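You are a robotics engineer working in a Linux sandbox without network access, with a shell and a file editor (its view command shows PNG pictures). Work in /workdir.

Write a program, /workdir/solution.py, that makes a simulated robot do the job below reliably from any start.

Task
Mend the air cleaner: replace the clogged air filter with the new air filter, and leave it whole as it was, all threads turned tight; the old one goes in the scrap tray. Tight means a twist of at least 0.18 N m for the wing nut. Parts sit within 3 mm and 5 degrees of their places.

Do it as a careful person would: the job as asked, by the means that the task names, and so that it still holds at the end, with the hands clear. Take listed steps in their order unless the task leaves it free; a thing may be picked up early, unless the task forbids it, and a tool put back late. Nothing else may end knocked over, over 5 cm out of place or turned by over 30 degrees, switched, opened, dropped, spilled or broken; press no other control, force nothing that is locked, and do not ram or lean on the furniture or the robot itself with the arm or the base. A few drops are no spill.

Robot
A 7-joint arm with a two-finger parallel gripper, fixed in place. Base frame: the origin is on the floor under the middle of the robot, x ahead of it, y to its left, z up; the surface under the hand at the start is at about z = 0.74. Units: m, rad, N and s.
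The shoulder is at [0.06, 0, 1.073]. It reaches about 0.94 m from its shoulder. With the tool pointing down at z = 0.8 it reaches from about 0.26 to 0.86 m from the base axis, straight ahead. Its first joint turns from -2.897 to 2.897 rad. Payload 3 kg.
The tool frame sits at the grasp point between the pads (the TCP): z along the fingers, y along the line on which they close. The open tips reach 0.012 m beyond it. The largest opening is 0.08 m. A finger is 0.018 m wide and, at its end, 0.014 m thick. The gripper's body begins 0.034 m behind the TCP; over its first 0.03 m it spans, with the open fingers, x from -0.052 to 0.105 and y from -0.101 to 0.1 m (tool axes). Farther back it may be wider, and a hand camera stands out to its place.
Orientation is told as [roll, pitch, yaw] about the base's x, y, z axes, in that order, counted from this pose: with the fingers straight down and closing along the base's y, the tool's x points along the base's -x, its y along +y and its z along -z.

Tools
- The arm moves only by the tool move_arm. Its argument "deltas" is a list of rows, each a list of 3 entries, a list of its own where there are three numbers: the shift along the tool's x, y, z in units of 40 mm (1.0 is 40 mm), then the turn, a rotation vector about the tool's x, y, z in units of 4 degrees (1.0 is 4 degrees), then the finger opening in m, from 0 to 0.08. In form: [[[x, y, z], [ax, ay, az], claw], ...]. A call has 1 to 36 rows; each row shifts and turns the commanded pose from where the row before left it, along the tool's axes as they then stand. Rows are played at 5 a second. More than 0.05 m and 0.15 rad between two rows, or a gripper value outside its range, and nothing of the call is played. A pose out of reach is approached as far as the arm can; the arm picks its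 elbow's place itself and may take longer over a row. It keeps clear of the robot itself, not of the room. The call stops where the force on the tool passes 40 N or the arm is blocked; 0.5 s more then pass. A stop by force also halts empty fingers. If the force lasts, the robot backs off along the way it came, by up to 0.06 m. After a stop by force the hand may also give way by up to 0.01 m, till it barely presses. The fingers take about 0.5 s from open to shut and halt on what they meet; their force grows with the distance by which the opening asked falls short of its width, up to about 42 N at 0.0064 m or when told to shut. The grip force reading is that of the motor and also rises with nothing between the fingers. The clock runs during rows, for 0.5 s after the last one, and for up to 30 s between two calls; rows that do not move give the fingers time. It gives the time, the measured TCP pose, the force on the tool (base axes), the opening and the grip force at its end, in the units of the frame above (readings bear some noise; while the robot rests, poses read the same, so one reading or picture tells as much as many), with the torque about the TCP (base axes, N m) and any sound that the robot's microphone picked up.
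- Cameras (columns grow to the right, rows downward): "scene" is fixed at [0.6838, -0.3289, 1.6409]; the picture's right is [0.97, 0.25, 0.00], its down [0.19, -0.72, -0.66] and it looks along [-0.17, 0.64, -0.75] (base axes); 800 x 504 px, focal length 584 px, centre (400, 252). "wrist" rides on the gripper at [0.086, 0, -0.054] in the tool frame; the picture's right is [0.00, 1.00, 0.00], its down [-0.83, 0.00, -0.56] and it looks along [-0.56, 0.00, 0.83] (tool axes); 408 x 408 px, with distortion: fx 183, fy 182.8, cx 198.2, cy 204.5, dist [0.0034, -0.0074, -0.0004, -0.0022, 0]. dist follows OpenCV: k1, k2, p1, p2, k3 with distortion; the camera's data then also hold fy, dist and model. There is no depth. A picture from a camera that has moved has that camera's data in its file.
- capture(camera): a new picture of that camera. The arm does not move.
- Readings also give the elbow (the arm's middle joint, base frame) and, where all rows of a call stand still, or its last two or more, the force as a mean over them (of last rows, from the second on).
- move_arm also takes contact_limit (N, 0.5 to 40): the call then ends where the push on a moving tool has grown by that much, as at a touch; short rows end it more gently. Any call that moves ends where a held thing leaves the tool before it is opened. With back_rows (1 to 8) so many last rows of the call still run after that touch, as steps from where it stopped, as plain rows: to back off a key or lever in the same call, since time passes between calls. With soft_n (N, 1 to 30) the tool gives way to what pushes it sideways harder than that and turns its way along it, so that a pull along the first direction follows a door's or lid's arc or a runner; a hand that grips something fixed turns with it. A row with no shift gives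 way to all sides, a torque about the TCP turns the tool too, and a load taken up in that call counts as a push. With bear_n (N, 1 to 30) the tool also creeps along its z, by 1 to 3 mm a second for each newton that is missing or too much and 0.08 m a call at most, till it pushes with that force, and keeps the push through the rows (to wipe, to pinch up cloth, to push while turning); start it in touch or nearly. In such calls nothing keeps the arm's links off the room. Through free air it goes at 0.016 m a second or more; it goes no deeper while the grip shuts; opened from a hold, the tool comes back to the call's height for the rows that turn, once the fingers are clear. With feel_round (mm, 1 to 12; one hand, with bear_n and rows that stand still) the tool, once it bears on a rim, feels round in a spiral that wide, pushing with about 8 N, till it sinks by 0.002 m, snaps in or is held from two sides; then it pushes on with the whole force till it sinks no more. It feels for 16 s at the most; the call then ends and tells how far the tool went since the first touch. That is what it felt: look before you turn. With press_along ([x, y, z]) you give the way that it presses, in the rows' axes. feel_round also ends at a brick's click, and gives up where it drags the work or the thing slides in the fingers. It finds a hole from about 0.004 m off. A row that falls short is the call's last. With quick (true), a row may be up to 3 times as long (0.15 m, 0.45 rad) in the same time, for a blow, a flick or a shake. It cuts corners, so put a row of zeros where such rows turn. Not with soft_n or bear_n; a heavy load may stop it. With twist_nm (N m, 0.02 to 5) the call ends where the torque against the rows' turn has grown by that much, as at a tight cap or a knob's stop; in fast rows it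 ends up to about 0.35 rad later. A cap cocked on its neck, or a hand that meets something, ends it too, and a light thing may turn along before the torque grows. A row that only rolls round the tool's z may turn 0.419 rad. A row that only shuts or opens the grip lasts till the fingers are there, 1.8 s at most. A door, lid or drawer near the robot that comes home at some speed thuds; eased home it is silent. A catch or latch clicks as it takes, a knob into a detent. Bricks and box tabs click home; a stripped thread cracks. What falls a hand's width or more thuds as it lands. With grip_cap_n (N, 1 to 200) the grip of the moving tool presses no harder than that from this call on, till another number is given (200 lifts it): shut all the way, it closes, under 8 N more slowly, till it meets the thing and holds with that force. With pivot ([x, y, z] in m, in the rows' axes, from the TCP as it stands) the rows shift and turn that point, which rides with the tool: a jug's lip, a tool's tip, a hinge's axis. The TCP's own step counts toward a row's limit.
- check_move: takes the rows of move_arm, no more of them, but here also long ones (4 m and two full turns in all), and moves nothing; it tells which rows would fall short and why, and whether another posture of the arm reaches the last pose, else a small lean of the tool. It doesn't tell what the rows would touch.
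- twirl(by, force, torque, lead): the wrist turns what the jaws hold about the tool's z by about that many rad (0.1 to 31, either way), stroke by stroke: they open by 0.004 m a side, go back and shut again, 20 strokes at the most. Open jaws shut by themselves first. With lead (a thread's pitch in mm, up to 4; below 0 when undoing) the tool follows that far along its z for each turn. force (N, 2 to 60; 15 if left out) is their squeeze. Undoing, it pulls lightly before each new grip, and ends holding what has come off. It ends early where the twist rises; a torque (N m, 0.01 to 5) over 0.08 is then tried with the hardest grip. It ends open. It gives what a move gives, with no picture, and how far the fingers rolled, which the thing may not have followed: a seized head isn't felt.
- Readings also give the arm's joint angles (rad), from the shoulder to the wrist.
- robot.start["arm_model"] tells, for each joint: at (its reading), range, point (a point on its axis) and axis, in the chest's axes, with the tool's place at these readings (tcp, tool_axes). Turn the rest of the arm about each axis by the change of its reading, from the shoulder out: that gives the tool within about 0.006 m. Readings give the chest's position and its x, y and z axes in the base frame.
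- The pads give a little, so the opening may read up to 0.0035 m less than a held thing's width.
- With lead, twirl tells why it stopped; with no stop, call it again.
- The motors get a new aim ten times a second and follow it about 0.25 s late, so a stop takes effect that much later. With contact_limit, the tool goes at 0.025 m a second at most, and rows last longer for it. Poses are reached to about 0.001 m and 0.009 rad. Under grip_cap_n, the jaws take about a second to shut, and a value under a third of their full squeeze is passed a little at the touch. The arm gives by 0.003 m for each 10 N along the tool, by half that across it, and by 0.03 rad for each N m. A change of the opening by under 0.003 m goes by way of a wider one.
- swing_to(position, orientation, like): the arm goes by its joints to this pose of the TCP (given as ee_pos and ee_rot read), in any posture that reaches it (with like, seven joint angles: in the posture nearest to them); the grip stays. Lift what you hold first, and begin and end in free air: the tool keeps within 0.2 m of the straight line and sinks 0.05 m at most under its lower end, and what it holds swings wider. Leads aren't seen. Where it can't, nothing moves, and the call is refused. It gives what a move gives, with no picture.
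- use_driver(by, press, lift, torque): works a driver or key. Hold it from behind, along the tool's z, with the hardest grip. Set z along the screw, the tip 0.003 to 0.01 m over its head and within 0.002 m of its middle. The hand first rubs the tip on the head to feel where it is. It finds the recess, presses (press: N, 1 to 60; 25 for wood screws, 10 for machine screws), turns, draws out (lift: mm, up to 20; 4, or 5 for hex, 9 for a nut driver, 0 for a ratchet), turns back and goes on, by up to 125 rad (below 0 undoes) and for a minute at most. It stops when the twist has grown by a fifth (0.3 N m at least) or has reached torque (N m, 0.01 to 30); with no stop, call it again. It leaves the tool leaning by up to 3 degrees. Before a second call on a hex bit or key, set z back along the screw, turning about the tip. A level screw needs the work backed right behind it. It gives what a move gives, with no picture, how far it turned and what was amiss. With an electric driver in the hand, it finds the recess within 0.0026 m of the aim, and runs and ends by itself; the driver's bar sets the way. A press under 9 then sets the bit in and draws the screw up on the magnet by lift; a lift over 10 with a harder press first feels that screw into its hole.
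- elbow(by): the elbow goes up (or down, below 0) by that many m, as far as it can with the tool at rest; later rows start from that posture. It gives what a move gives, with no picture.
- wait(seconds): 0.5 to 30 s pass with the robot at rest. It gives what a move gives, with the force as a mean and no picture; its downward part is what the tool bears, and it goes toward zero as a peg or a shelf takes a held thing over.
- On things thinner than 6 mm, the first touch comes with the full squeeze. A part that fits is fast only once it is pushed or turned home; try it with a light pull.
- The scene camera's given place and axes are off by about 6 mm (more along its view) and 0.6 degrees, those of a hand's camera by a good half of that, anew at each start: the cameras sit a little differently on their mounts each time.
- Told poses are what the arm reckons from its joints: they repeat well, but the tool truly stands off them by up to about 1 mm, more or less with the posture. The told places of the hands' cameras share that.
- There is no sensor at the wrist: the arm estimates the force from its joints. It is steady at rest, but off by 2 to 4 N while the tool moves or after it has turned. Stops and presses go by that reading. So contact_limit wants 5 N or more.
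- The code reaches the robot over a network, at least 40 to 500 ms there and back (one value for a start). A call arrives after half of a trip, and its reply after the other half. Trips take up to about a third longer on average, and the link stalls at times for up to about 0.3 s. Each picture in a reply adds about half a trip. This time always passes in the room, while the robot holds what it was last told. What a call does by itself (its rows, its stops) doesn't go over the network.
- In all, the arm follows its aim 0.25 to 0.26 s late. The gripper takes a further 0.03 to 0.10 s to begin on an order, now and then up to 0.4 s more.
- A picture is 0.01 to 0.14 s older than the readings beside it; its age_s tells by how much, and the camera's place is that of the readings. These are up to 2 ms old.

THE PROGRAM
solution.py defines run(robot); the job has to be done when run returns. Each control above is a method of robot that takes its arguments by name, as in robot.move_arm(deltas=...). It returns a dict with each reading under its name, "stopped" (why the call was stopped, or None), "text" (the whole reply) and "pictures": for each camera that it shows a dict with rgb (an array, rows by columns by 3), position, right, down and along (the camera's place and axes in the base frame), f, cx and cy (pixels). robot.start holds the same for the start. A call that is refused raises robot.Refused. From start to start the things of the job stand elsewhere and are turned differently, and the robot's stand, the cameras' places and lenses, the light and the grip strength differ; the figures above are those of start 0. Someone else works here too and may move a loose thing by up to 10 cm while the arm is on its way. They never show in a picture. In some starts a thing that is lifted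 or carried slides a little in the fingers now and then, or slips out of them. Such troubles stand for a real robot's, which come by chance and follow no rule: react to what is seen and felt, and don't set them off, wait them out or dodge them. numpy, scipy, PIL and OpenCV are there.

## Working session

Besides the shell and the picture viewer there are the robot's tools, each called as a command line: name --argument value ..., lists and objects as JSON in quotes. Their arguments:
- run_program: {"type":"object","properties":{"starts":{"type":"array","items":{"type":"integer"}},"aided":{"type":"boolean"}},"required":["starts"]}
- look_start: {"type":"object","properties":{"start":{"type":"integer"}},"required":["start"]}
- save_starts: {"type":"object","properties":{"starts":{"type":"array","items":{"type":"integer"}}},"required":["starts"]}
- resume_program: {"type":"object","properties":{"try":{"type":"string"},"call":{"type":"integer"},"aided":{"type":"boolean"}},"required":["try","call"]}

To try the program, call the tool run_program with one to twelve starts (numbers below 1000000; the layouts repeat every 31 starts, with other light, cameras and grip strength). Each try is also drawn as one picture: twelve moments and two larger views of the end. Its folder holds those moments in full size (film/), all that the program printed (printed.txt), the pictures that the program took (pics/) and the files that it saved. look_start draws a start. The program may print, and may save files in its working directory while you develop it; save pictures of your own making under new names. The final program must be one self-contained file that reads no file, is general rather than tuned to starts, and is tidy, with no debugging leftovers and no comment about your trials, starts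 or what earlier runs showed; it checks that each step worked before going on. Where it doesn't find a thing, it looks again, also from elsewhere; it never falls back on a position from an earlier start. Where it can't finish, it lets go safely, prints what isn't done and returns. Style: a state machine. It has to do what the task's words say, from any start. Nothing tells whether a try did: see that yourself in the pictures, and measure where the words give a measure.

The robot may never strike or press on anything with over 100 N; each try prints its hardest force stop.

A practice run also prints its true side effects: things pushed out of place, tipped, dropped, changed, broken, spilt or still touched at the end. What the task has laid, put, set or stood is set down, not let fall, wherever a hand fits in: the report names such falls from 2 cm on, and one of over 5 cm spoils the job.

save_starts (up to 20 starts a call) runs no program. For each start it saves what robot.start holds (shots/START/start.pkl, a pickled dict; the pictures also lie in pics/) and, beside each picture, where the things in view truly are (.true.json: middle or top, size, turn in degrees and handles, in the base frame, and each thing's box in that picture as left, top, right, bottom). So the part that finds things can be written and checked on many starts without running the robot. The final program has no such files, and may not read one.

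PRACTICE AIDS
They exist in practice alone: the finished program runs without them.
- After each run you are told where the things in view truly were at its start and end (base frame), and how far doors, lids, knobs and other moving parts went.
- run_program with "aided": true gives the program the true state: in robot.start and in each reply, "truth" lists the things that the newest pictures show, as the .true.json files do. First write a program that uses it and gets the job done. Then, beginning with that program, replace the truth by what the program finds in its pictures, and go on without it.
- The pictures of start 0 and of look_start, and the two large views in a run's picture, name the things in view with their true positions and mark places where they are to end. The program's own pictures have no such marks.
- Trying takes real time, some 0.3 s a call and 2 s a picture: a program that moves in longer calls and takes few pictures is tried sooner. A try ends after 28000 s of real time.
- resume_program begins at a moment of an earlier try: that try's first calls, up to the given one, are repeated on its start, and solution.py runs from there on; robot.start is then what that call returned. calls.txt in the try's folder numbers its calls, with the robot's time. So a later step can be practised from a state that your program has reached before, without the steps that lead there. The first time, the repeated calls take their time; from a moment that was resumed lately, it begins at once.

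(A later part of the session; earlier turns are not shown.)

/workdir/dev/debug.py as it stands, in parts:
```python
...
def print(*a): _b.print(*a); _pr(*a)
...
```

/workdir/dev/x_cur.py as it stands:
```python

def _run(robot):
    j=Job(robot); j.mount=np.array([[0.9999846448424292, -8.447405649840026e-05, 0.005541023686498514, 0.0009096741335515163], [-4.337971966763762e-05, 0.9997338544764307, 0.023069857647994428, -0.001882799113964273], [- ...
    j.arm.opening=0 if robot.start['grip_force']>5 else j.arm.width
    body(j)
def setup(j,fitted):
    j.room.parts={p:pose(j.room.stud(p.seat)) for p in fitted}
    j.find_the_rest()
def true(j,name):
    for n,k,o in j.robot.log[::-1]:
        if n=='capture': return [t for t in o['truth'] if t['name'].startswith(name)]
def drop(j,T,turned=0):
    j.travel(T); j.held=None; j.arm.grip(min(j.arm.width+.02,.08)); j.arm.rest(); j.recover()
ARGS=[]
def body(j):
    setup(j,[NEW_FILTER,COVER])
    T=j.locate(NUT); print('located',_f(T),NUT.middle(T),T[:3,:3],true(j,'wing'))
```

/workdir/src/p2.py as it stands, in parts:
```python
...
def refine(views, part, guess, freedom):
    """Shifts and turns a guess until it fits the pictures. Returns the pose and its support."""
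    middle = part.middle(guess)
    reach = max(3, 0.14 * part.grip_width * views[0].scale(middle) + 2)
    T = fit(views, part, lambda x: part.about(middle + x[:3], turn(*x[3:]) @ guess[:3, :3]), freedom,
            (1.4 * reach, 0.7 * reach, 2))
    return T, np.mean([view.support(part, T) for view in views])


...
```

```bash
cd /workdir; cat src/p5.py; ls dev; cat dev/build.sh dev/mk.py dev/b_run.py dev/b_nut.py dev/debug.py dev/tr.sh dev/ed.py
```

```text
# ----------------------------------------------------------------------------------------------- state machine

NUT_OPENING = 0.05
TWIST_UNDO, TWIST_STOP = 0.8, 0.4   # N m at which a stroke ends
TWIST_TIGHT = 0.3                   # the 0.18 N m asked for, and a margin for the reading's noise
MOST_STROKES = 24
MOST_VISITS = 10


class State(Enum):
    FIND_CLEANER = "find the air cleaner"
    FIND_THE_REST = "find the new filter and the scrap tray"
    REMOVE_NUT = "take off the wing nut"
    REMOVE_COVER = "take off the cover"
    SCRAP_OLD_FILTER = "put the clogged filter in the scrap tray"
    FIT_NEW_FILTER = "fit the new filter"
    FIT_COVER = "fit the cover"
    START_NUT = "start the wing nut on its thread"
    TIGHTEN_NUT = "tighten the wing nut"
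    INSPECT = "check the finished work"
    DONE = "done"


class Job(Hand):
    """The states. Each is a method named after it that returns the next state or raises Trouble."""

    def find_cleaner(self):
        self.arm.go(moved(self.arm.aim, z=max(OVERVIEW - self.arm.tool[2, 3], 0)))
        for view in self.first_looks():
            cover, support = find_closed_cleaner(view)
            if support > 0.2 and self.measure_cleaner(cover):
                return State.FIND_THE_REST
        raise Trouble("the air cleaner can't be found")

    def first_looks(self):
        """Pictures of both cameras, from where the arm stands and then from either side."""
        ahead = bearing(self.arm.tool[:3, 3])
        for aside in (0, 0.5, -0.5, 1, -1):
            if aside:
                self.arm.go(hand_pose(heading(ahead + aside) * 0.48 + (0, 0, OVERVIEW + 0.05), ahead + aside))
            yield self.look_at_scene()
            yield self.look()

    def measure_cleaner(self, guess):
        """Looks at the closed cleaner from several sides, which gives the stud's place and the camera's mounting."""
        self.facing = bearing(guess[:3, 3] - SHOULDER)
        views = [self.look_down_on(guess[:3, 3], OVERVIEW - SEAT, beyond=0)]
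        cover, support = find_closed_cleaner(views[0])
        if support < 0.25:
            return False
        yaws = span(-np.pi, np.pi, 0.05)
        engine, score = search(views, ENGINE_PATTERN, (*cover[:2, 3], BENCH), 0, yaws)
        if score < 0.2:
            return False
        self.facing += np.clip(wrap(bearing(engine[:3, 1]) - self.facing), 0, 1)
        for aside, beyond in ((0, 0.06), (-1.4, 0), (-1.4, 0.06), (1.4, 0.06), (1.4, 0)):
            views.append(self.look_down_on(cover[:3, 3], 0.135, beyond, aside))
        mount, cover = calibrate(views, cover)
        if np.mean([view.support(COVER, cover) for view in views]) < 0.6:
            return False
        self.mount = mount
        self.room.engine, _ = search(views[:2], ENGINE_PATTERN, (*cover[:2, 3], BENCH), 0, yaws)
        self.room.parts = {part: pose(self.room.stud(part.seat)) for part in (NUT, COVER, OLD_FILTER)}
        return True

    def find_the_rest(self):
        room = self.room
        views = [view.without(room.pieces()) for view in (next(self.overviews()), self.look_at_scene())]
        yaws = bearing(room.engine[:3, 0]) + span(-1.2, 1.2, 0.1)
        leaflet, score = search(views, LEAFLET_PATTERN, room.stud(BENCH), 0.6, yaws, 0.03)
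        if score > 0.35:
            room.leaflet = leaflet
        self.survey()
        if NEW_FILTER not in room.parts:
            self.locate(NEW_FILTER)
        self.need_tray()
        return State.REMOVE_NUT

    def need_tray(self):
        if not self.room.find_tray(self.chart) and not any(self.room.find_tray(view) for view in self.overviews()):
            raise Trouble("the scrap tray can't be found")

    def remove_nut(self):
        if NUT.middle(self.locate(NUT))[2] < SEAT:
            return State.REMOVE_COVER
        if self.room.on_stud(self.room.parts[NUT]):
            self.unscrew_nut()
        else:
            self.take(NUT)
        self.park()
        return State.REMOVE_NUT

    def remove_cover(self):
        self.survey()
        if COVER.middle(self.locate(COVER))[2] < SEAT:
            return State.SCRAP_OLD_FILTER
        self.take(COVER)
        self.park()
        return State.REMOVE_COVER

    def scrap_old_filter(self):
        return State.FIT_NEW_FILTER if self.see_to_old_filter() else State.SCRAP_OLD_FILTER

    def see_to_old_filter(self):
        """Takes one step towards having the clogged filter in the tray. Returns whether it is seen to be there."""
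        self.survey()
        self.need_tray()
        middle = OLD_FILTER.middle(self.locate(OLD_FILTER))
        if middle[2] < BENCH + 0.04 and self.room.in_tray(middle, 0.02):
            return True
        self.take(OLD_FILTER)
        self.put_in_tray()
        return False

    def fit_new_filter(self):
        return State.FIT_COVER if self.see_to_seating(NEW_FILTER) else State.FIT_NEW_FILTER

    def fit_cover(self):
        return State.START_NUT if self.see_to_seating(COVER) else State.FIT_COVER

    def see_to_seating(self, part):
        """Takes one step towards having a part seated on the stud. Returns whether it is seen to be there."""
        if self.room.seated(self.locate(part)):
            return True
        if self.take_squarely(part):
            self.put_on_stud(SEAT, self.facing)
            self.release()
        return False

    def take_squarely(self, part):
        """Picks a part up. One that could only be gripped aslant is stood on the bench instead: then False."""
        self.take(part)
        if tilt(self.hold) < np.pi - 0.2:
            self.park()
        return self.held is part

    def start_nut(self):
        if self.room.on_stud(self.locate(NUT)):
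            self.straddle_nut(-1)
        elif self.take_squarely(NUT):
            self.put_on_stud(THREAD_START, self.facing + np.pi / 2)
            self.held = None
            self.room.parts[NUT] = pose(self.room.stud(THREAD_START), turn(z=self.arm.yaw))
        else:
            return State.START_NUT
        self.run_nut_on()
        if self.nut_comes_off():
            raise Trouble("the thread has not caught")
        self.leave_nut()
        return State.TIGHTEN_NUT

    def tighten_nut(self):
        if not self.room.on_stud(self.locate(NUT)):
            return State.START_NUT
        self.straddle_nut(-1)
        for _ in range(MOST_STROKES):
            if not self.turn_nut(self.facing - np.pi / 2, twist_nm=TWIST_STOP):
                break
            self.regrip_nut(self.facing + np.pi / 2)
        if self.room.parts[NUT][2, 3] > NUT.seat + 0.0025:
            self.leave_nut()
            self.locate(NUT)
            self.unscrew_nut()
            raise Trouble("the wing nut has jammed short of its seat")
        twist = self.wrench_nut()
        self.leave_nut()
        if twist < TWIST_TIGHT:
            raise Trouble(f"the wing nut has only taken {twist:.2f} N m")
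        print(f"The wing nut holds a twist of {twist:.2f} N m.")
        return State.INSPECT

    def inspect(self):
        if not self.room.on_stud(self.locate(NUT)):
            return State.START_NUT
        if not self.see_to_old_filter():
            return State.INSPECT
        self.survey()
        return State.DONE

    # Work on the nut

    def nut_grasp(self, yaw, height=None):
        foot = self.room.parts[NUT][2, 3] if height is None else height
        return hand_pose(self.room.stud(foot + NUT.grip.height), yaw)

    def straddle_nut(self, way):
        """Grips the nut on the stud, with the wings between the fingers and play to turn that way (1 undoes)."""
        middle = self.facing - 0.3 * way
        grasp = self.nut_grasp(middle + wrap(bearing(self.room.parts[NUT][:3, 0]) - middle, np.pi))
        self.arm.opening = NUT_OPENING
        self.travel(moved(grasp, z=0.03))
        self.reach(grasp)
        self.close_on(NUT, NUT.grip)
        self.hub_width = self.arm.width

    def regrip_nut(self, yaw):
        self.arm.grip(NUT_OPENING)
        self.arm.go(self.nut_grasp(yaw), swing=SPIN)
        self.arm.settle(self.nut_grasp(yaw), 0.0012)
        self.close_on(NUT, NUT.grip)

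    def leave_nut(self):
        self.arm.grip(NUT_OPENING)
        self.arm.go(moved(self.arm.aim, z=0.04))

    def turn_nut(self, end, swing=SPIN, **options):
        """Turns the gripped nut to a yaw, along its thread. False if it sticks: its wings then prise the pads apart."""
        def height(yaw):
            return np.clip(start_height + THREAD_PITCH * (yaw - start) / (2 * np.pi), NUT.seat, THREAD_START)

        start, start_height = self.arm.yaw, self.room.parts[NUT][2, 3]
        for _ in range(5):
            stopped = self.arm.play(route([self.arm.aim, self.nut_grasp(end, height(end))], swing=swing), **options)
            self.room.parts[NUT] = pose(self.room.stud(height(self.arm.yaw)), turn(z=self.arm.yaw))
            if not stopped or self.arm.width > self.hub_width + 0.0005:
                break
        return not stopped

    def run_nut_on(self):
        """Turns the nut into the start of its thread, slowly and under a light push."""
        for _ in range(2):
            self.turn_nut(self.facing - np.pi / 2, swing=0.2, bear_n=4, twist_nm=TWIST_STOP)
            self.regrip_nut(self.facing + np.pi / 2)

    def nut_comes_off(self):
        """Pulls lightly on the gripped nut, and lifts it off if it is free."""
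        start = self.arm.tool
        self.arm.go(moved(start, z=0.003))
        if self.arm.tool[2, 3] - start[2, 3] > 0.0015 and not self.arm.touch(moved(start, z=0.012), 0.003, force=8):
            self.lift(NUT, 0.01)
            return True
        if self.arm.width < 0.6 * NUT.grip.width:
            raise Trouble("the wing nut has slipped out")
        self.arm.touch(start, 0.003, force=15)
        return False

    def unscrew_nut(self):
        """Takes the nut off the stud. One that only lies on its thread binds there till it has been turned in."""
        self.straddle_nut(1)
        if self.room.parts[NUT][2, 3] > THREAD_START - THREAD_PITCH:
            self.run_nut_on()
        for _ in range(MOST_STROKES):
            if not self.turn_nut(self.facing + np.pi / 2, twist_nm=TWIST_UNDO):
                raise Trouble("the wing nut binds")
            if self.room.parts[NUT][2, 3] > NUT.seat + 0.003 and self.nut_comes_off():
                return
            self.regrip_nut(self.facing - np.pi / 2)
        raise Trouble("the wing nut doesn't come off")

    def wrench_nut(self):
        """Turns the seated nut on in small steps. Returns the twist that it took: the reading's drop on letting go."""
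        slack = self.arm.twist
        for _ in range(6):
            self.turn_nut(self.arm.yaw - 0.05)
            if self.arm.twist - slack > TWIST_STOP:
                break
        self.arm.rest()
        loaded = self.arm.twist
        self.arm.grip(NUT_OPENING)
        self.arm.rest()
        return loaded - self.arm.twist

    # The machine

    def recover(self):
        """Leaves the hand empty and clear: a part that is still held is set down first."""
        failures = suppress(Trouble, self.robot.Refused)
        with failures:
            self.arm.rest()
            self.check_grip()
            if self.held:
                self.park()
        with failures:
            if self.held:
                self.arm.touch(moved(self.arm.aim, z=BENCH - self.arm.aim[2, 3]))
                self.release()
        self.held = None
        with failures:
            self.arm.grip(np.clip(self.arm.width + FINGER_PLAY, self.arm.opening, WIDE_OPEN))
            self.arm.go(within_reach(moved(self.arm.aim, z=max(STUD_TIP + 0.08 - self.arm.aim[2, 3], 0))), stride=0.02)

    def run(self, state):
        visits = dict.fromkeys(State, 0)
        while state is not State.DONE and visits[state] < MOST_VISITS:
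            visits[state] += 1
            try:
                state = getattr(self, state.name.lower())()
            except (Trouble, self.robot.Refused) as trouble:
                print(f"While trying to {state.value}: {trouble}.")
                self.recover()
        steps = list(State)
        left = [step.value for step in steps[steps.index(state):-1]]
        print("Not done: " + "; ".join(left) + "." if left else "The air cleaner is mended.")


def run(robot):
    Job(robot).run(State.FIND_CLEANER)
a.png
b.png
b_elb.py
b_nut.py
b_run.py
b_x.py
blue.py
build.sh
core.py
data.py
debug.py
ed.py
ev.py
geo.py
geo2.py
geo3.py
geo4.py
leaf.py
lib0.py
lm.py
load.py
mk.py
mont.py
ov.py
ov0.png
ov1.png
ov2.png
ov3.png
ov4.png
ov5.png
prog.py
q3.py
show.py
stats.py
t1.py
t10.py
t11.py
t2.py
t3.py
t4.py
t5.py
t6.py
t7.py
t8.py
t9.py
tq.py
tr.sh
x_cur.py
x_reach.py
#!/bin/sh
cd /workdir
if [ "$1" = final ]; then cat src/p*.py > solution.py; else cat src/p*.py dev/debug.py $2 > solution.py; fi
python -c "import solution" && wc -l solution.py; rm -rf __pycache__
"""mk.py TRY body.py : builds a dev solution that restores the job's knowledge from a logged try and runs body(job)."""
from load import *
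import os
L=Log(sys.argv[1])
facing=[L.reading(i)['ee_rot'][2] for i in L.wrist if abs(L.reading(i)['ee_pos'][2]-.95)<.005][0]
open('/workdir/dev/x_cur.py','w').write(f'''
def _run(robot):
    j=Job(robot); j.mount=np.array({L.mount.tolist()}); j.room.engine=np.array({L.engine.tolist()}); j.facing={facing}
    j.arm.opening=0 if robot.start['grip_force']>5 else j.arm.width
    body(j)
def setup(j,fitted):
    j.room.parts={{p:pose(j.room.stud(p.seat)) for p in fitted}}
    j.find_the_rest()
def true(j,name):
    for n,k,o in j.robot.log[::-1]:
        if n=='capture': return [t for t in o['truth'] if t['name'].startswith(name)]
def drop(j,T,turned=0):
    j.travel(T); j.held=None; j.arm.grip(min(j.arm.width+.02,.08)); j.arm.rest(); j.recover()
ARGS={sys.argv[3:]}
'''+open(sys.argv[2]).read())
os.system('/workdir/dev/build.sh dev dev/x_cur.py')
def body(j):
    setup(j,eval(ARGS[0]))
    if len(ARGS)>2: setattr(j,ARGS[2],lambda:State.DONE)
    j.run(State[ARGS[1]])
def body(j):
    setup(j,[NEW_FILTER,COVER])
    for x,y in eval(ARGS[0]):
        T=j.locate(NUT); print('located',_f(T),NUT.middle(T),true(j,'wing'))
        if tilt(T)>.5: break
        j.take(NUT) if not j.room.on_stud(T) else j.unscrew_nut()
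        drop(j,j.placing(apply(j.room.engine,(x,y,.18)),j.facing))
    else:
        T=j.locate(NUT); print('located',_f(T),NUT.middle(T),true(j,'wing'))


# ---- dev appendix
import pickle as _pk, traceback as _tb, time as _time, functools as _ft
np.set_printoptions(precision=4, suppress=True, linewidth=220)
_STD=('t','ee_pos','ee_rot','ft_force','moment','gripper_width','grip_force','joint angles','elbow','chest position','chest axes',"joints allow a turn about the tool's z of",'mean force')
import builtins as _b, io as _io
_out=_io.StringIO()
def _pr(*a): _b.print(*a,file=_out)
def print(*a): _b.print(*a); _pr(*a)
def _f(x):
    if isinstance(x,np.ndarray) and x.shape==(4,4): return f"<{x[:3,3]} yaw {np.degrees(bearing(x[:3,0])):.1f} tilt {np.degrees(tilt(x)):.1f}>"
    if isinstance(x,Part): return x.name
    if isinstance(x,View): return 'view'
    if isinstance(x,(float,np.floating)): return f'{x:.4f}'
    if isinstance(x,(tuple,list)): return '('+', '.join(map(_f,x))+')' if len(x)<4 else f'[{len(x)}]'
    return str(x)[:70].replace('\n',' ')
class _Spy:
    def __init__(s,r): s.r=r; s.start=r.start; s.Refused=r.Refused; s.log=[('start',{},r.start)]
    def __getattr__(s,name):
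        def call(**kw):
            try: o=getattr(s.r,name)(**kw)
            except s.Refused as e:
                s.log.append((name,kw,{'refused':str(e)})); _pr('   REFUSED',name,e); raise
            s.log.append((name,kw,o)); n=len(s.log)-1
            if name=='capture':
                _pr(f'   #{n} pic {kw["camera"]}',' '.join(f"{t['name'].split()[0]}:{t['centre']}y{t['yaw']}t{t['tilt']}" for t in o.get('truth',[]) if t['name'] not in('scrap','air cleaner leaflet')))
            elif 'ee_pos' in o:
                extra=[l[:200] for l in o['text'].split('\n') if l.split(':')[0] not in _STD]
                _pr(f'   #{n} t{o["t"]:.0f} r{len(kw.get("deltas",[]))}',{k:v for k,v in kw.items() if k!='deltas'} or '',o['ee_pos'],o['ee_rot'],'F',o['ft_force'],'Mz',o['moment'][2],'w',o['gripper_width'],'q7',o['joint angles'][6],*extra)
            else: _pr(f'   #{n}',name,o['text'][:400])
            return {k:v for k,v in o.items() if k!='truth'}
        return call
def _trace(owner,name,post=None):
    fn=owner[name] if isinstance(owner,dict) else getattr(owner,name)
    @_ft.wraps(fn)
    def w(*a,**k):
        t=_time.process_time(); r=fn(*a,**k)
        if name=='search': a=[n for n,v in globals().items() if v is a[1]]
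        _pr(f' {name}({", ".join(_f(x) for x in a if not isinstance(x,(Hand,Room,View)))}) -> {_f(r)} {post(*a) if post else ""} [{_time.process_time()-t:.1f}s]')
        return r
    if isinstance(owner,dict): owner[name]=w
    else: setattr(owner,name,w)
for _n in ('search','calibrate','find_closed_cleaner'): _trace(globals(),_n)
for _n in ('find_fitted','sightings','find_tumbled'): _trace(Room,_n)
for _n in ('choose','lower','examine'): _trace(Hand,_n)
for _n in ('check_hold',): _trace(Hand,_n,lambda s,*a:_f(s.hold))
for _n in ('lift',): _trace(Hand,_n,lambda s,*a:_f(s.hold))
for _s in list(State)[:-1]: _trace(Job,_s.name.lower(),lambda *a:'=========')
_refine=refine
def refine(views,part,guess,freedom):
    r=_refine(views,part,guess,freedom)
    if _tb.extract_stack(limit=2)[0].name=='take': _pr(' follow',_f(guess),_f(r))
    return r
_recognise=recognise
def recognise(views,part,guesses,freedom,tries):
    r=_recognise(views,part,guesses,freedom,tries)
    if freedom is not RESTING: _pr(' recognise',_f(r))
    return r
_run=run
def run(robot):
    spy=_Spy(robot)
    try: _run(spy)
    except Exception: _pr(_tb.format_exc()); print('CRASH',_tb.format_exc()[-300:])
    open('trace.txt','w').write(_out.getvalue())
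    if 'replay' in type(robot).__dict__: return
    for _,_,o in spy.log:
        if 'pictures' in o: o['pictures']={c:{k:v for k,v in p.items() if k!='rgb'} for c,p in o['pictures'].items()}
    _pk.dump(spy.log,open('log.pkl','wb'))
#!/bin/sh
# tr.sh RUN from to [name]: compact trace
awk -v a=$2 -v b=$3 '/^   #/{n=substr($1,2)+0} n>=a&&n<=b' /workdir/runs/$1/trace.txt | python3 -c "
import sys,re
for l in sys.stdin:
    l=l.rstrip()
    if ' pic ' in l: l=l.split(' pic ')[0]+' pic '+' '.join(re.findall(r'(?:${4:-wing}):\[.*?\]\S*',l))
    l=re.sub(r' q7 \S+| \[\d+\.\ds\]|; the commanded.*| t\d+','',l).replace('the force on the tool changed by as much as was asked','touch').replace('contact_limit','cl').replace(', ',' ')
    print(re.sub(' +',' ',l)[:150])"
def sub(p,*pairs):
    p='/workdir/src/'+p if '/' not in p else p
    s=open(p).read()
    for a,b in pairs:
        assert s.count(a)==1,(p,a,s.count(a))
        s=s.replace(a,b)
    open(p,'w').write(s)
```

```bash
cd /workdir; sed -i 's/part.grip_width/part.grip.width/' src/p2.py; grep -n 'grip_width\|grip_height\|reachable\|find_upright' src/*.py; cd dev; export OMP_NUM_THREADS=1; python mk.py 012_start10 b_run.py '[NEW_FILTER,COVER]' START_NUT tighten_nut; cat load.py show.py ev.py; ls ../runs
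```

```text
1395 solution.py
import sys,glob,types,time,pickle
sys.path.insert(0,'/workdir/dev')
from data import *
src=''.join(open(f).read() for f in sorted(glob.glob('/workdir/src/p*.py')))
open('/workdir/dev/prog.py','w').write(src)
from prog import *
def toolpose(r): return pose(r['ee_pos'],Rotation.from_euler('xyz',r['ee_rot']).as_matrix()@DOWN)
def yawof(T): return np.degrees(bearing(T[:3,0]))
def bgr(v): return np.clip(v.rgb[...,::-1],0,255).astype(np.uint8).copy()
def tile(ims,cols,out='/workdir/dev/a.png'):
    h=max(i.shape[0] for i in ims);w=max(i.shape[1] for i in ims)
    M=np.zeros((h*((len(ims)+cols-1)//cols),w*cols,3),np.uint8)
    for k,i in enumerate(ims):
        if i.ndim==2: i=np.dstack([i]*3)
        M[k//cols*h:k//cols*h+i.shape[0],k%cols*w:k%cols*w+i.shape[1]]=i
    cv2.imwrite(out,M)
def maps(v):
    o=np.zeros(v.rgb.shape,np.uint8)+90
    for n,c in (('blue',(200,120,40)),('pale',(220,220,220)),('brown',(20,60,20)),('red',(0,0,255)),('orange',(0,200,255))): o[v.colours[n]>0]=c
    o[v.visible==0]//=3
    return o
def readlog(name):
    L=pickle.load(open(f'/workdir/runs/{name}/log.pkl','rb'))
    files={c:iter(sorted(glob.glob(f'/workdir/runs/{name}/pics/*_{c}.png'),key=lambda f:int(f.split('/')[-1].split('_')[0]))) for c in ('scene','wrist')}
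    files={c:list(f) for c,f in files.items()}
    for n,k,o in L[:0:-1]:
        for c,p in o.get('pictures',{}).items(): p['rgb']=cv2.imread(files[c].pop())[...,::-1].copy()
    return L
class Log:
    def __init__(s,name):
        name,_,base=name.partition(':'); s.name=name; s.L=readlog(name); s.mount=np.eye(4)
        s.pics=[i for i,(n,k,o) in enumerate(s.L) if n=='capture']
        s.wrist=[i for i in s.pics if s.L[i][1]['camera']=='wrist']
        if base:
            B=Log(base); s.mount,s.cover,s.engine=B.mount,B.cover,B.engine; return
        for k in range(len(s.wrist)-5):
            if abs(s.reading(s.wrist[k+1])['ee_pos'][2]-0.95)<.005: break
        V=[s.view(i) for i in s.wrist[k:k+6]]
        s.mount,s.cover=calibrate(V,find_closed_cleaner(V[0])[0])
        s.engine,_=search(V[:2],ENGINE_PATTERN,(*s.cover[:2,3],BENCH),0,span(-np.pi,np.pi,0.05))
    def reading(s,i):
        while 'ee_pos' not in s.L[i][2]: i-=1
        return s.L[i][2]
    def tool(s,i): return toolpose(s.reading(i))
    def view(s,i):
        c=s.L[i][1]['camera']; p=s.L[i][2]['pictures'][c]
        return View(p) if c=='scene' else View(p,s.mount,s.tool(i),s.reading(i)['gripper_width'])
    def truth(s,i,name):
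        for t in s.L[i][2].get('truth',[]):
            if t['name'].startswith(name): return t
def draw(im,v,part,T,c=(0,255,0),k=1,o=(0,0)):
    for p in v.outline(part,T)[1]: cv2.circle(im,tuple(((p-o+.5)*k-.5).round().astype(int)),0 if k<3 else 1,c,-1)
    return im
def crop(v,c,half,size=240,what=None,parts=(),text=''):
    p=v.project(c); k=size/2/(half*v.scale(c)); o=p-(size/2)/k
    M=np.array([[k,0,(.5-o[0])*k-.5],[0,k,(.5-o[1])*k-.5]])
    src=bgr(v) if what is None else np.dstack([((v.colours[what]*v.visible+1)*127).astype(np.uint8)]*3)
    im=cv2.warpAffine(src,M,(size,size),flags=cv2.INTER_CUBIC)
    for (part,T),col in zip(parts,((0,255,0),(0,255,255),(255,0,255))):
        if T is not None:
            for q in v.outline(part,T)[1]: cv2.circle(im,tuple(((q-o+.5)*k-.5).round().astype(int)),0,col,-1)
    return cv2.putText(im,text,(3,12),0,.4,(0,255,255))
from load import *
ims=[]
for a in sys.argv[1:]:
    if '_' in a: L=Log(a); continue
    v=L.view(int(a)); ims+=[cv2.putText(bgr(v),f'{L.name} {a}',(3,12),0,.45,(0,255,255)),maps(v)]
tile(ims,4)
import pickle,sys,numpy as np
from scipy.spatial.transform import Rotation
np.set_printoptions(precision=3,suppress=True)
N={'new air filter':'new','air cleaner cover':'cover','wing nut':'nut','clogged air filter':'old','scrap tray':'tray'}
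for name in sys.argv[1:]:
    L=pickle.load(open(f'/workdir/runs/{name}/log.pkl','rb')); last={}; print('==',name); out=[]
    for i,(n,k,o) in enumerate(L):
        if 'ee_pos' in o:
            r=o
            h=[l for l in o.get('text','').split('\n') if l.startswith('heard') or 'left the tool' in l or 'out of reach' in l or 'blocked' in l or 'passed' in l]
            if h: out.append(f"\n  #{i} !! {o['ee_pos']} w{o['gripper_width']} {' '.join(x[:45] for x in h)}\n  ")
        for t in o.get('truth',[]) if n in('capture','start') else []:
            if t['name'] not in N: continue
            c=np.array(t['centre']); nm=N[t['name']]
            R=Rotation.from_euler('xyz',r['ee_rot']).as_matrix()@np.diag([-1,1,-1]); q=R.T@(c-r['ee_pos'])
            held=np.linalg.norm(q)<0.06 and r['grip_force']>5
            key=(held,q if held else c,t['tilt'])
            if nm not in last or last[nm][0]!=held or np.linalg.norm(last[nm][1]-key[1])>(0.0017 if held else 0.003) or abs(last[nm][2]-key[2])>1:
                if nm in last or held: out.append(f"#{i} {nm} {'HELD '+str((q*1000).round()) if held else c} t{t['tilt']};")
                last[nm]=key
    print('  ',*out)
003_start0
004_start0
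005_start0
006_start0
007_start0
008_start10
008_start23
008_start3
008_start5
008_start7
008_start9
009_start0
009_start3
010_start1
010_start10
010_start2
010_start20
010_start21
010_start23
010_start4
010_start5
010_start6
010_start7
010_start8
010_start9
011_start0
012_start10
012_start21
012_start4
012_start5
013_start10
014_start10
015_start10
016_start10
017_start10
018_start10
```

resume_program --try "013_start10" --call 204 --aided true

```text
start 10: the program ran to its end; ended at 439 s after 64 calls; force stops 0; side effects: none; picture: runs/019_start10/film.png
truly, at the start (base frame, m): new air filter middle [0.581, -0.171, 0.766], turned 140.0 degrees; air cleaner cover middle [0.578, -0.237, 0.853], turned -90.0 degrees; wing nut middle [0.578, -0.237, 0.902], turned -90.0 degrees; scrap top [0.603, -0.497, 0.744], turned -90.0 degrees
truly, at the end (base frame, m): air cleaner cover middle [0.577, -0.237, 0.854], turned -90.0 degrees; wing nut middle [0.578, -0.237, 0.907], turned 91.0 degrees; clogged air filter middle [0.608, -0.496, 0.77], turned -90.0 degrees; scrap top [0.603, -0.497, 0.744], turned -90.0 degrees; scrap tray middle [0.603, -0.497, 0.756], turned -90.0 degrees; air cleaner leaflet middle [0.816, 0.084, 0.873], turned -104.0 degrees
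The air cleaner is mended.
```

```bash
cd /workdir; dev/tr.sh 019_start10 0 70 wing
```

```text
 #1 r19 [0.5085 -0.2371 1.0998] [-0.002 -0.003 0.007] F [-3.2 1.3 0.4] Mz -0.09 w 0.0
 #2 pic wing:[0.603 -0.066 0.746]y119.0t90
 #3 pic wing:[0.603 -0.066 0.746]y119.0t90
 search(LEAFLET_PATTERN) -> (<[0.7126 0.1082 0.74 ] yaw -104.1 tilt 0.0> 0.7415) 
 #4 r3 [0.5072 -0.2365 1.1002] [-0.002 -0.003 0.009] F [-3.6 1.1 0.2] Mz -0.15 w 0.0
 #5 pic wing:[0.603 -0.066 0.746]y119.0t90
 search(TRAY_PATTERN) -> (<[ 0.6063 -0.4956 0.74 ] yaw 90.2 tilt 0.0> 0.8074) 
 search(TRAY_PATTERN) -> (<[ 0.6063 -0.4956 0.74 ] yaw 90.2 tilt 0.0> 0.8074) 
 find_the_rest() -> State.REMOVE_NUT =========
 #6 r3 [0.508 -0.2375 1.1007] [0.0 0.003 0.016] F [-4.0 0.9 -0.7] Mz -0.1 w 0.0
 #7 pic wing:[0.603 -0.066 0.746]y119.0t90
 sightings(wing nut) -> ((<[ 0.6182 -0.0569 0.7468] yaw -58.3 tilt 90.0> 1.0000)) 
 #8 r14 [0.6687 -0.0615 0.8958] [0.0 0.003 0.016] F [-3.6 1.2 -0.3] Mz 0.1 w 0.0
 #9 pic wing:[0.603 -0.066 0.746]y119.0t90
 sightings(wing nut) -> ((<[ 0.6125 -0.0594 0.7468] yaw -56.2 tilt 90.0> 1.0000)) 
 examine(wing nut [ 0.6092 -0.0624 0.7468]) -> <[ 0.6125 -0.0594 0.7468] yaw -56.2 tilt 90.0> 
 choose(<generator object Hand.grasps at 0x7f60526d4ca0> wing nut) -> (<[ 0.5992 -0.0683 0.7551] yaw -146.2 tilt 167.1> Grip(width=0.0375 height=0.016
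 #10 r10 [0.5987 -0.0677 0.8041] [0.002 -0.225 0.59] F [-2.7 0.6 0.9] Mz -0.03 w 0.0539
 #11 pic wing:[0.603 -0.066 0.746]y119.0t90
 follow <[ 0.6125 -0.0594 0.7468] yaw -56.2 tilt 90.0> (<[ 0.613 -0.0605 0.7468] yaw -62.2 tilt 90.0> 0.9857)
 #12 r13 {'cl': 5.5} [0.5994 -0.0678 0.7552] [0.002 -0.225 0.588] F [0.0 -0.2 -0.3] Mz 0.11 w 0.0539
 #13 r1 {'grip_cap_n': 20} [0.5994 -0.0678 0.7551] [0.002 -0.225 0.588] F [-0.1 -0.3 -0.5] Mz 0.08 w 0.0376
 #14 r2 [0.5994 -0.0672 0.7753] [0.002 -0.225 0.588] F [0.0 -1.0 -1.3] Mz -0.05 w 0.0376
 lift(wing nut 0.0200) -> None <[-0.0133 0. 0.0116] yaw 180.0 tilt 102.9>
 choose(<generator object Hand.placings at 0x7f6062e40760> wing nut) -> (<[ 0.4327 -0.2774 0.7673] yaw -179.4 tilt 167.1> Grip(width=0.0375 height=0.0
 #15 r14 [0.4679 -0.2766 0.8704] [-0.005 0.002 0.012] F [-1.6 0.2 -0.4] Mz 0.15 w 0.0376
 #16 pic wing:[0.47 -0.277 0.861]y87.0t77
 check_hold() -> True <[-0.0133 0. 0.0116] yaw 180.0 tilt 102.9>
 #17 r6 [0.4334 -0.2768 0.7919] [0.003 -0.222 0.007] F [-1.1 0.9 -0.3] Mz -0.02 w 0.0376
 #18 r11 {'cl': 5.5} [0.4321 -0.2768 0.7613] [0.002 -0.229 0.009] F [0.4 -0.6 -0.5] Mz 0.22 w 0.0376
 lower(<[ 0.4327 -0.2774 0.7673] yaw -179.4 tilt 167.1>) -> -0.0060 
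 #19 r1 [0.4321 -0.2767 0.7614] [0.002 -0.229 0.009] F [0.6 -0.3 -0.2] Mz 0.17 w 0.0537
 #20 r3 [0.432 -0.2767 0.8012] [0.002 -0.229 0.009] F [0.2 -0.9 -1.8] Mz 0.07 w 0.0537
 start_nut() -> State.START_NUT =========
 #21 r6 [0.498 -0.2758 0.8831] [-0.003 0.0 0.012] F [0.4 -1.2 -0.7] Mz 0.28 w 0.0537
 #22 pic wing:[0.436 -0.278 0.746]y86.0t90
 sightings(wing nut) -> ((<[ 0.4481 -0.2775 0.7468] yaw -97.9 tilt 90.0> 0.9524)) 
 examine(wing nut [ 0.4372 -0.2767 0.753 ]) -> <[ 0.4481 -0.2775 0.7468] yaw -97.9 tilt 90.0> 
 choose(<generator object Hand.grasps at 0x7f60526d4ca0> wing nut) -> (<[ 0.4323 -0.2753 0.7563] yaw 172.1 tilt 155.7> Grip(width=0.0375 height=0.016 
 #23 r9 [0.4314 -0.2764 0.8052] [-0.002 -0.426 -0.136] F [-0.8 -0.5 0.5] Mz 0.1 w 0.0537
 #24 pic wing:[0.436 -0.278 0.746]y86.0t90
 follow <[ 0.4481 -0.2775 0.7468] yaw -97.9 tilt 90.0> (<[ 0.447 -0.2787 0.7468] yaw -96.3 tilt 90.0> 0.9028)
 #25 r1 [0.4325 -0.2749 0.8051] [-0.002 -0.424 -0.134] F [-0.8 -0.7 0.5] Mz 0.0 w 0.0537
 #26 r13 {'cl': 5.5} [0.4318 -0.2751 0.7562] [-0.002 -0.424 -0.134] F [0.0 1.4 -0.1] Mz 0.04 w 0.0537
 #27 r1 {'grip_cap_n': 20} [0.4317 -0.275 0.7563] [-0.002 -0.424 -0.134] F [0.2 1.1 0.0] Mz 0.04 w 0.0374
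 #28 r2 [0.4315 -0.2749 0.7763] [-0.002 -0.424 -0.134] F [0.3 1.0 -1.1] Mz -0.01 w 0.0374
 lift(wing nut 0.0200) -> None <[-0.0112 0. 0.0155] yaw 180.0 tilt 114.3>
 #29 check_move every row is in reach
 choose(<generator object Hand.placings at 0x7f6062e40760> wing nut) -> (<[ 0.4378 -0.2846 0.7607] yaw 90.6 tilt 131.5> Grip(width=0.0375 height=0.016
 #30 r9 [0.4667 -0.2774 0.8713] [-0.002 -0.002 0.003] F [-0.6 0.9 -2.2] Mz -0.07 w 0.0374
 #31 pic wing:[0.468 -0.278 0.86]y91.0t66
 check_hold() -> True <[-0.0112 0. 0.0155] yaw 180.0 tilt 114.3>
 #32 r22 [0.4384 -0.2843 0.7869] [-0.005 0.827 -1.529] F [-2.8 0.7 -2.0] Mz -0.08 w 0.0374
 #33 r11 {'cl': 5.5} [0.4376 -0.2834 0.7842] [-0.007 0.827 -1.529] F [0.5 0.0 -0.1] Mz 0.01 w 0.0374 out of reach approached as far as the arm can: ro
 #34 r10 {'cl': 5.5} [0.4378 -0.2817 0.7693] [0.005 0.832 -1.536] F [0.2 0.4 0.2] Mz -0.1 w 0.0374 out of reach approached as far as the arm can: row 
 lower(<[ 0.4378 -0.2846 0.7607] yaw 90.6 tilt 131.5>) -> 0.0086 
 #35 r1 [0.4378 -0.2817 0.7693] [0.005 0.832 -1.536] F [0.2 0.3 0.2] Mz -0.1 w 0.0535
 #36 r3 [0.4378 -0.2821 0.8093] [0.005 0.831 -1.536] F [0.4 0.4 -0.8] Mz -0.05 w 0.0535
 start_nut() -> State.START_NUT =========
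 #37 r22 [0.4976 -0.2746 0.8701] [0.002 0.004 0.005] F [3.1 -0.9 1.0] Mz -0.14 w 0.0535
 #38 pic wing:[0.438 -0.278 0.75]y1.0t0
 sightings(wing nut) -> ((<[ 0.4372 -0.2785 0.74 ] yaw 1.3 tilt 0.0> 0.9636) (<[ 0.3816 -0.1411 0.74 ] yaw 124.6 tilt 0.0> 0.3333)) 
 examine(wing nut [ 0.4376 -0.2746 0.7605]) -> <[ 0.4372 -0.2785 0.74 ] yaw 1.3 tilt 0.0> 
 choose(<generator object Hand.grasps at 0x7f60526d4ca0> wing nut) -> (<[ 0.4372 -0.2785 0.755 ] yaw -178.7 tilt 180.0> Grip(width=0.0125 height=0.015
 #39 r6 [0.4369 -0.2796 0.785] [0.003 0.002 0.023] F [3.4 -0.8 2.3] Mz 0.1 w 0.0284
 #40 pic wing:[0.438 -0.278 0.75]y1.0t0
 follow <[ 0.4372 -0.2785 0.74 ] yaw 1.3 tilt 0.0> (<[ 0.4369 -0.2789 0.74 ] yaw 0.8 tilt 0.0> 0.9437)
 #41 r1 [0.4378 -0.2783 0.7848] [0.002 0.002 0.023] F [2.9 -1.0 2.0] Mz 0.05 w 0.0284
 #42 r8 {'cl': 5.5} [0.4377 -0.2785 0.7554] [0.002 0.002 0.023] F [1.0 1.0 -0.3] Mz -0.02 w 0.0284
 #43 r1 {'grip_cap_n': 200} [0.4377 -0.2784 0.7555] [0.002 0.0 0.023] F [0.8 1.0 -0.2] Mz 0.0 w 0.0123
 #44 r2 [0.4379 -0.2782 0.7754] [0.002 0.0 0.023] F [0.9 0.2 -2.8] Mz -0.06 w 0.0123
 lift(wing nut 0.0200) -> None <[0.0005 0. 0.0155] yaw 180.0 tilt 180.0>
 #45 r18 [0.5778 -0.2357 0.9369] [-0.005 0.004 1.578] F [4.4 -0.7 -0.5] Mz -0.13 w 0.0123
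 check_hold() -> True <[0.0005 0. 0.0155] yaw 180.0 tilt 180.0>
 #46 r1 [0.5771 -0.236 0.9285] [-0.003 0.003 1.576] F [4.9 -1.2 0.5] Mz -0.06 w 0.0123
 #47 r1 [0.5773 -0.236 0.9287] [0.0 -0.004 1.585] F [4.9 -1.5 0.2] Mz -0.1 w 0.0123
 #48 r8 {'cl': 5.5} [0.578 -0.2365 0.9134] [0.0 -0.004 1.585] F [0.2 -0.1 1.0] Mz -0.2 w 0.0123 stopped in row 7: touch
 lower(<[ 0.5776 -0.2364 0.9135] yaw -89.4 tilt 180.0>) -> -0.0001 
 #49 r16 {'bear_n': 4 'twist_nm': 0.4} [0.5778 -0.2371 0.9129] [0.002 -0.009 -1.562] F [-7.8 1.7 4.0] Mz 0.3 w 0.0123
 #50 r1 [0.5778 -0.2372 0.9128] [0.0 -0.007 -1.562] F [-9.2 2.7 -1.9] Mz 0.35 w 0.0504
 #51 r8 [0.5773 -0.2364 0.9098] [-0.002 -0.005 1.586] F [-0.2 0.1 -0.3] Mz -0.03 w 0.0504
 #52 r1 [0.5774 -0.2361 0.9112] [-0.002 -0.005 1.576] F [0.1 0.3 -1.2] Mz 0.04 w 0.0504
 #53 r1 [0.5776 -0.2369 0.9123] [0.007 0.0 1.576] F [0.3 0.7 -1.2] Mz -0.02 w 0.0504
 #54 r1 {'grip_cap_n': 200} [0.5779 -0.2368 0.9123] [0.005 -0.002 1.576] F [1.4 0.6 -1.3] Mz -0.01 w 0.0123
 #55 r16 {'bear_n': 4 'twist_nm': 0.4} [0.5779 -0.2363 0.9117] [0.0 -0.003 -1.559] F [-8.3 2.6 2.0] Mz 0.11 w 0.0123
 #56 r1 [0.5779 -0.2363 0.9117] [0.0 -0.003 -1.559] F [-8.8 2.1 -3.0] Mz 0.1 w 0.0504
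 #57 r8 [0.5772 -0.2374 0.9091] [-0.002 0.004 1.581] F [0.1 0.0 -1.0] Mz -0.04 w 0.0504
 #58 r1 [0.5772 -0.2372 0.9107] [0.002 -0.005 1.578] F [0.1 -0.2 -0.9] Mz -0.13 w 0.0504
 #59 r1 [0.5775 -0.2371 0.9117] [0.002 -0.004 1.578] F [0.0 0.0 -1.0] Mz -0.15 w 0.0504
 #60 r1 {'grip_cap_n': 200} [0.5778 -0.2367 0.912] [-0.002 0.003 1.578] F [2.4 -1.7 -0.8] Mz -0.11 w 0.0123
 #61 r1 [0.5778 -0.2367 0.912] [-0.002 0.002 1.578] F [0.8 -1.5 -8.9] Mz -0.1 w 0.0123
 #62 r1 {'cl': 15} [0.5778 -0.2367 0.912] [0.0 0.002 1.578] F [-0.6 0.5 -3.1] Mz -0.02 w 0.0123
 #63 r1 [0.5783 -0.2368 0.913] [0.0 0.002 1.578] F [0.0 0.3 0.1] Mz 0.04 w 0.0504
 #64 r2 [0.5778 -0.2362 0.9531] [-0.002 0.002 1.578] F [0.6 0.3 -0.1] Mz -0.2 w 0.0504
 start_nut() -> State.TIGHTEN_NUT =========
The air cleaner is mended.
```

```bash
cd /workdir/dev; export OMP_NUM_THREADS=1; python mk.py 012_start4 b_run.py '[NEW_FILTER]' FIT_COVER start_nut; grep '#33 \|#34 ' ../runs/019_start10/trace.txt
```

```text
1395 solution.py
   #33 t386 r11 {'contact_limit': 5.5} [0.4376, -0.2834, 0.7842] [-0.007, 0.827, -1.529] F [0.5, 0.0, -0.1] Mz 0.01 w 0.0374 q7 -0.105 out of reach, approached as far as the arm can: row 2 (row 2: joint 1, 2 at its end (1 is at the shoulder); short by 0.004 m and 0.0 rad)
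   #34 t388 r10 {'contact_limit': 5.5} [0.4378, -0.2817, 0.7693] [0.005, 0.832, -1.536] F [0.2, 0.4, 0.2] Mz -0.1 w 0.0374 q7 -0.093 out of reach, approached as far as the arm can: row 6 (row 6: joint 1, 2 at its end (1 is at the shoulder); short by 0.004 m and 0.0 rad)
```

```bash
cd /workdir/dev; python - <<'E'
import pickle
L=pickle.load(open('/workdir/runs/019_start10/log.pkl','rb'))
for i,(n,k,o) in enumerate(L):
    if 'ee_pos' in o and i<47: print(i,o['ee_pos'],o['ee_rot'],o['joint angles'],o['elbow'])
print(L[0][2].get('arm_model'))
E
```

```text
0 [0.5777, -0.2363, 0.9203] [-0.002, -0.004, 1.58] [-1.583, 0.712, 1.241, 2.084, -0.834, 0.979, -1.463] [0.1348, -0.2269, 1.2952]
1 [0.5085, -0.2371, 1.0998] [-0.002, -0.003, 0.007] [-2.398, 0.365, 2.018, 2.147, -0.356, 1.178, -0.22] [0.0519, -0.109, 1.3809]
4 [0.5072, -0.2365, 1.1002] [-0.002, -0.003, 0.009] [-2.402, 0.372, 2.023, 2.15, -0.361, 1.178, -0.218] [0.0502, -0.1088, 1.3809]
6 [0.508, -0.2375, 1.1007] [0.0, 0.003, 0.016] [-2.391, 0.363, 2.011, 2.14, -0.354, 1.189, -0.23] [0.0529, -0.1088, 1.3812]
8 [0.6687, -0.0615, 0.8958] [0.0, 0.003, 0.016] [-2.433, -0.621, 2.265, 1.944, 0.623, 0.876, -0.515] [0.2739, 0.0988, 1.299]
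10 [0.5987, -0.0677, 0.8041] [0.002, -0.225, 0.59] [-2.424, -0.646, 2.344, 2.225, 1.25, 0.59, -1.641] [0.277, 0.1112, 1.2912]
12 [0.5994, -0.0678, 0.7552] [0.002, -0.225, 0.588] [-2.405, -0.827, 2.337, 2.159, 1.461, 0.651, -1.752] [0.301, 0.1377, 1.2449]
13 [0.5994, -0.0678, 0.7551] [0.002, -0.225, 0.588] [-2.405, -0.827, 2.339, 2.159, 1.461, 0.651, -1.752] [0.301, 0.1377, 1.2449]
14 [0.5994, -0.0672, 0.7753] [0.002, -0.225, 0.588] [-2.37, -0.785, 2.293, 2.185, 1.412, 0.663, -1.719] [0.2911, 0.138, 1.2581]
15 [0.4679, -0.2766, 0.8704] [-0.005, 0.002, 0.012] [-2.431, -0.663, 1.88, 2.356, 0.939, 0.805, -1.244] [0.2739, 0.0802, 1.3069]
17 [0.4334, -0.2768, 0.7919] [0.003, -0.222, 0.007] [-2.599, -0.737, 2.089, 2.44, 1.555, 0.693, -1.766] [0.305, 0.0641, 1.2801]
18 [0.4321, -0.2768, 0.7613] [0.002, -0.229, 0.009] [-2.618, -0.859, 2.131, 2.407, 1.695, 0.749, -1.834] [0.327, 0.0729, 1.246]
19 [0.4321, -0.2767, 0.7614] [0.002, -0.229, 0.009] [-2.618, -0.859, 2.129, 2.407, 1.695, 0.749, -1.834] [0.327, 0.0729, 1.246]
20 [0.432, -0.2767, 0.8012] [0.002, -0.229, 0.009] [-2.529, -0.778, 2.014, 2.454, 1.574, 0.752, -1.763] [0.3049, 0.081, 1.273]
21 [0.498, -0.2758, 0.8831] [-0.003, 0.0, 0.012] [-2.396, -0.82, 1.815, 2.258, 1.04, 0.963, -1.257] [0.2939, 0.1069, 1.274]
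23 [0.4314, -0.2764, 0.8052] [-0.002, -0.426, -0.136] [-2.527, -0.728, 2.019, 2.51, 1.899, 0.723, -1.908] [0.2961, 0.0761, 1.2849]
25 [0.4325, -0.2749, 0.8051] [-0.002, -0.424, -0.134] [-2.524, -0.73, 2.019, 2.51, 1.899, 0.721, -1.904] [0.2959, 0.077, 1.2851]
26 [0.4318, -0.2751, 0.7562] [-0.002, -0.424, -0.134] [-2.58, -0.904, 2.114, 2.461, 2.061, 0.815, -1.958] [0.33, 0.0859, 1.2351]
27 [0.4317, -0.275, 0.7563] [-0.002, -0.424, -0.134] [-2.58, -0.904, 2.114, 2.461, 2.061, 0.815, -1.958] [0.33, 0.0859, 1.2351]
28 [0.4315, -0.2749, 0.7763] [-0.002, -0.424, -0.134] [-2.539, -0.859, 2.059, 2.487, 2.005, 0.805, -1.929] [0.3189, 0.0901, 1.2501]
30 [0.4667, -0.2774, 0.8713] [-0.002, -0.002, 0.003] [-2.367, -0.848, 1.787, 2.337, 1.11, 0.956, -1.335] [0.294, 0.1171, 1.269]
32 [0.4384, -0.2843, 0.7869] [-0.005, 0.827, -1.529] [-2.857, -1.724, 1.655, 1.873, 1.662, 2.363, -0.105] [0.3819, 0.008, 1.018]
33 [0.4376, -0.2834, 0.7842] [-0.007, 0.827, -1.529] [-2.855, -1.726, 1.66, 1.874, 1.663, 2.36, -0.105] [0.3819, 0.009, 1.0171]
34 [0.4378, -0.2817, 0.7693] [0.005, 0.832, -1.536] [-2.855, -1.726, 1.691, 1.878, 1.691, 2.334, -0.093] [0.3808, 0.0091, 1.0139]
35 [0.4378, -0.2817, 0.7693] [0.005, 0.832, -1.536] [-2.855, -1.726, 1.691, 1.878, 1.691, 2.334, -0.093] [0.3808, 0.0091, 1.0139]
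36 [0.4378, -0.2821, 0.8093] [0.005, 0.831, -1.536] [-2.855, -1.618, 1.67, 1.901, 1.573, 2.321, -0.108] [0.386, 0.01, 1.0501]
37 [0.4976, -0.2746, 0.8701] [0.002, 0.004, 0.005] [-2.321, -1.431, 1.609, 2.22, 1.48, 1.459, -1.396] [0.334, 0.1728, 1.1139]
39 [0.4369, -0.2796, 0.785] [0.003, 0.002, 0.023] [-2.335, -1.414, 1.812, 2.346, 1.625, 1.292, -1.552] [0.3358, 0.1719, 1.1031]
41 [0.4378, -0.2783, 0.7848] [0.002, 0.002, 0.023] [-2.332, -1.414, 1.812, 2.347, 1.625, 1.29, -1.548] [0.3352, 0.173, 1.1029]
42 [0.4377, -0.2785, 0.7554] [0.002, 0.002, 0.023] [-2.358, -1.433, 1.88, 2.321, 1.681, 1.253, -1.557] [0.3398, 0.168, 1.0921]
43 [0.4377, -0.2784, 0.7555] [0.002, 0.0, 0.023] [-2.358, -1.433, 1.88, 2.321, 1.681, 1.253, -1.557] [0.3398, 0.168, 1.0921]
44 [0.4379, -0.2782, 0.7754] [0.002, 0.0, 0.023] [-2.342, -1.41, 1.836, 2.339, 1.639, 1.271, -1.552] [0.337, 0.1709, 1.1019]
45 [0.5778, -0.2357, 0.9369] [-0.005, 0.004, 1.578] [-2.299, -1.196, 1.592, 2.039, 1.244, 1.382, -2.738] [0.3181, 0.1649, 1.187]
46 [0.5771, -0.236, 0.9285] [-0.003, 0.003, 1.576] [-2.3, -1.201, 1.607, 2.044, 1.255, 1.368, -2.742] [0.319, 0.165, 1.1851]
{'at': [-1.12696, -0.23544, -0.02915, 2.08567, -0.00733, 1.29172, -1.15436], 'range': [[-2.86234, 2.86234], [-1.72788, 1.72788], [-2.86234, 2.86234], [0.10472, 3.03687], [-2.86234, 2.86234], [-0.57596, 3.12414], [-3.64774, 2.07694]], 'point': [[0.06, 0.0, 0.0], [0.06, 0.0, 0.0], [0.0283, 0.0666, 0.3073], [0.0606, -0.0069, 0.3265], [0.219, -0.3653, 0.2999], [0.219, -0.3653, 0.2999], [0.2546, -0.4457, 0.1928]], 'axis': [[0.0, 0.0, 1.0], [0.9031, 0.4294, 0.0], [-0.1002, 0.2107, 0.9724], [0.9149, 0.4037, 0.0068], [0.3897, -0.8786, -0.2759], [0.9141, 0.4055, -0.0002], [-0.0004, 0.0003, -1.0]], 'slides': [False, False, False, False, False, False, False], 'tcp':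 [0.2546, -0.4457, 0.0928], 'tool_axes': [[-1.0, -0.0011, 0.0004], [-0.0011, 1.0, 0.0003], [-0.0004, 0.0003, -1.0]]}
```

resume_program --try "012_start4" --call 172 --aided true

```text
start 4: the program ran to its end; ended at 378 s after 44 calls; force stops 0; side effects: none; picture: runs/020_start4/film.png
truly, at the start (base frame, m): new air filter middle [0.431, 0.242, 0.766], turned -98.0 degrees; air cleaner cover middle [0.612, 0.206, 0.853], turned -45.0 degrees; wing nut middle [0.612, 0.206, 0.902], turned -45.0 degrees; scrap top [0.585, 0.147, 0.744], turned 138.0 degrees
truly, at the end (base frame, m): air cleaner cover middle [0.611, 0.205, 0.854], turned -134.0 degrees; wing nut middle [0.498, 0.381, 0.75], turned 10.0 degrees; clogged air filter middle [0.591, 0.127, 0.77], turned -45.0 degrees; scrap top [0.584, 0.147, 0.744], turned 139.0 degrees; scrap tray middle [0.584, 0.147, 0.756], turned 139.0 degrees; air cleaner leaflet middle [0.685, 0.586, 0.873], turned -45.0 degrees
The air cleaner is mended.
```

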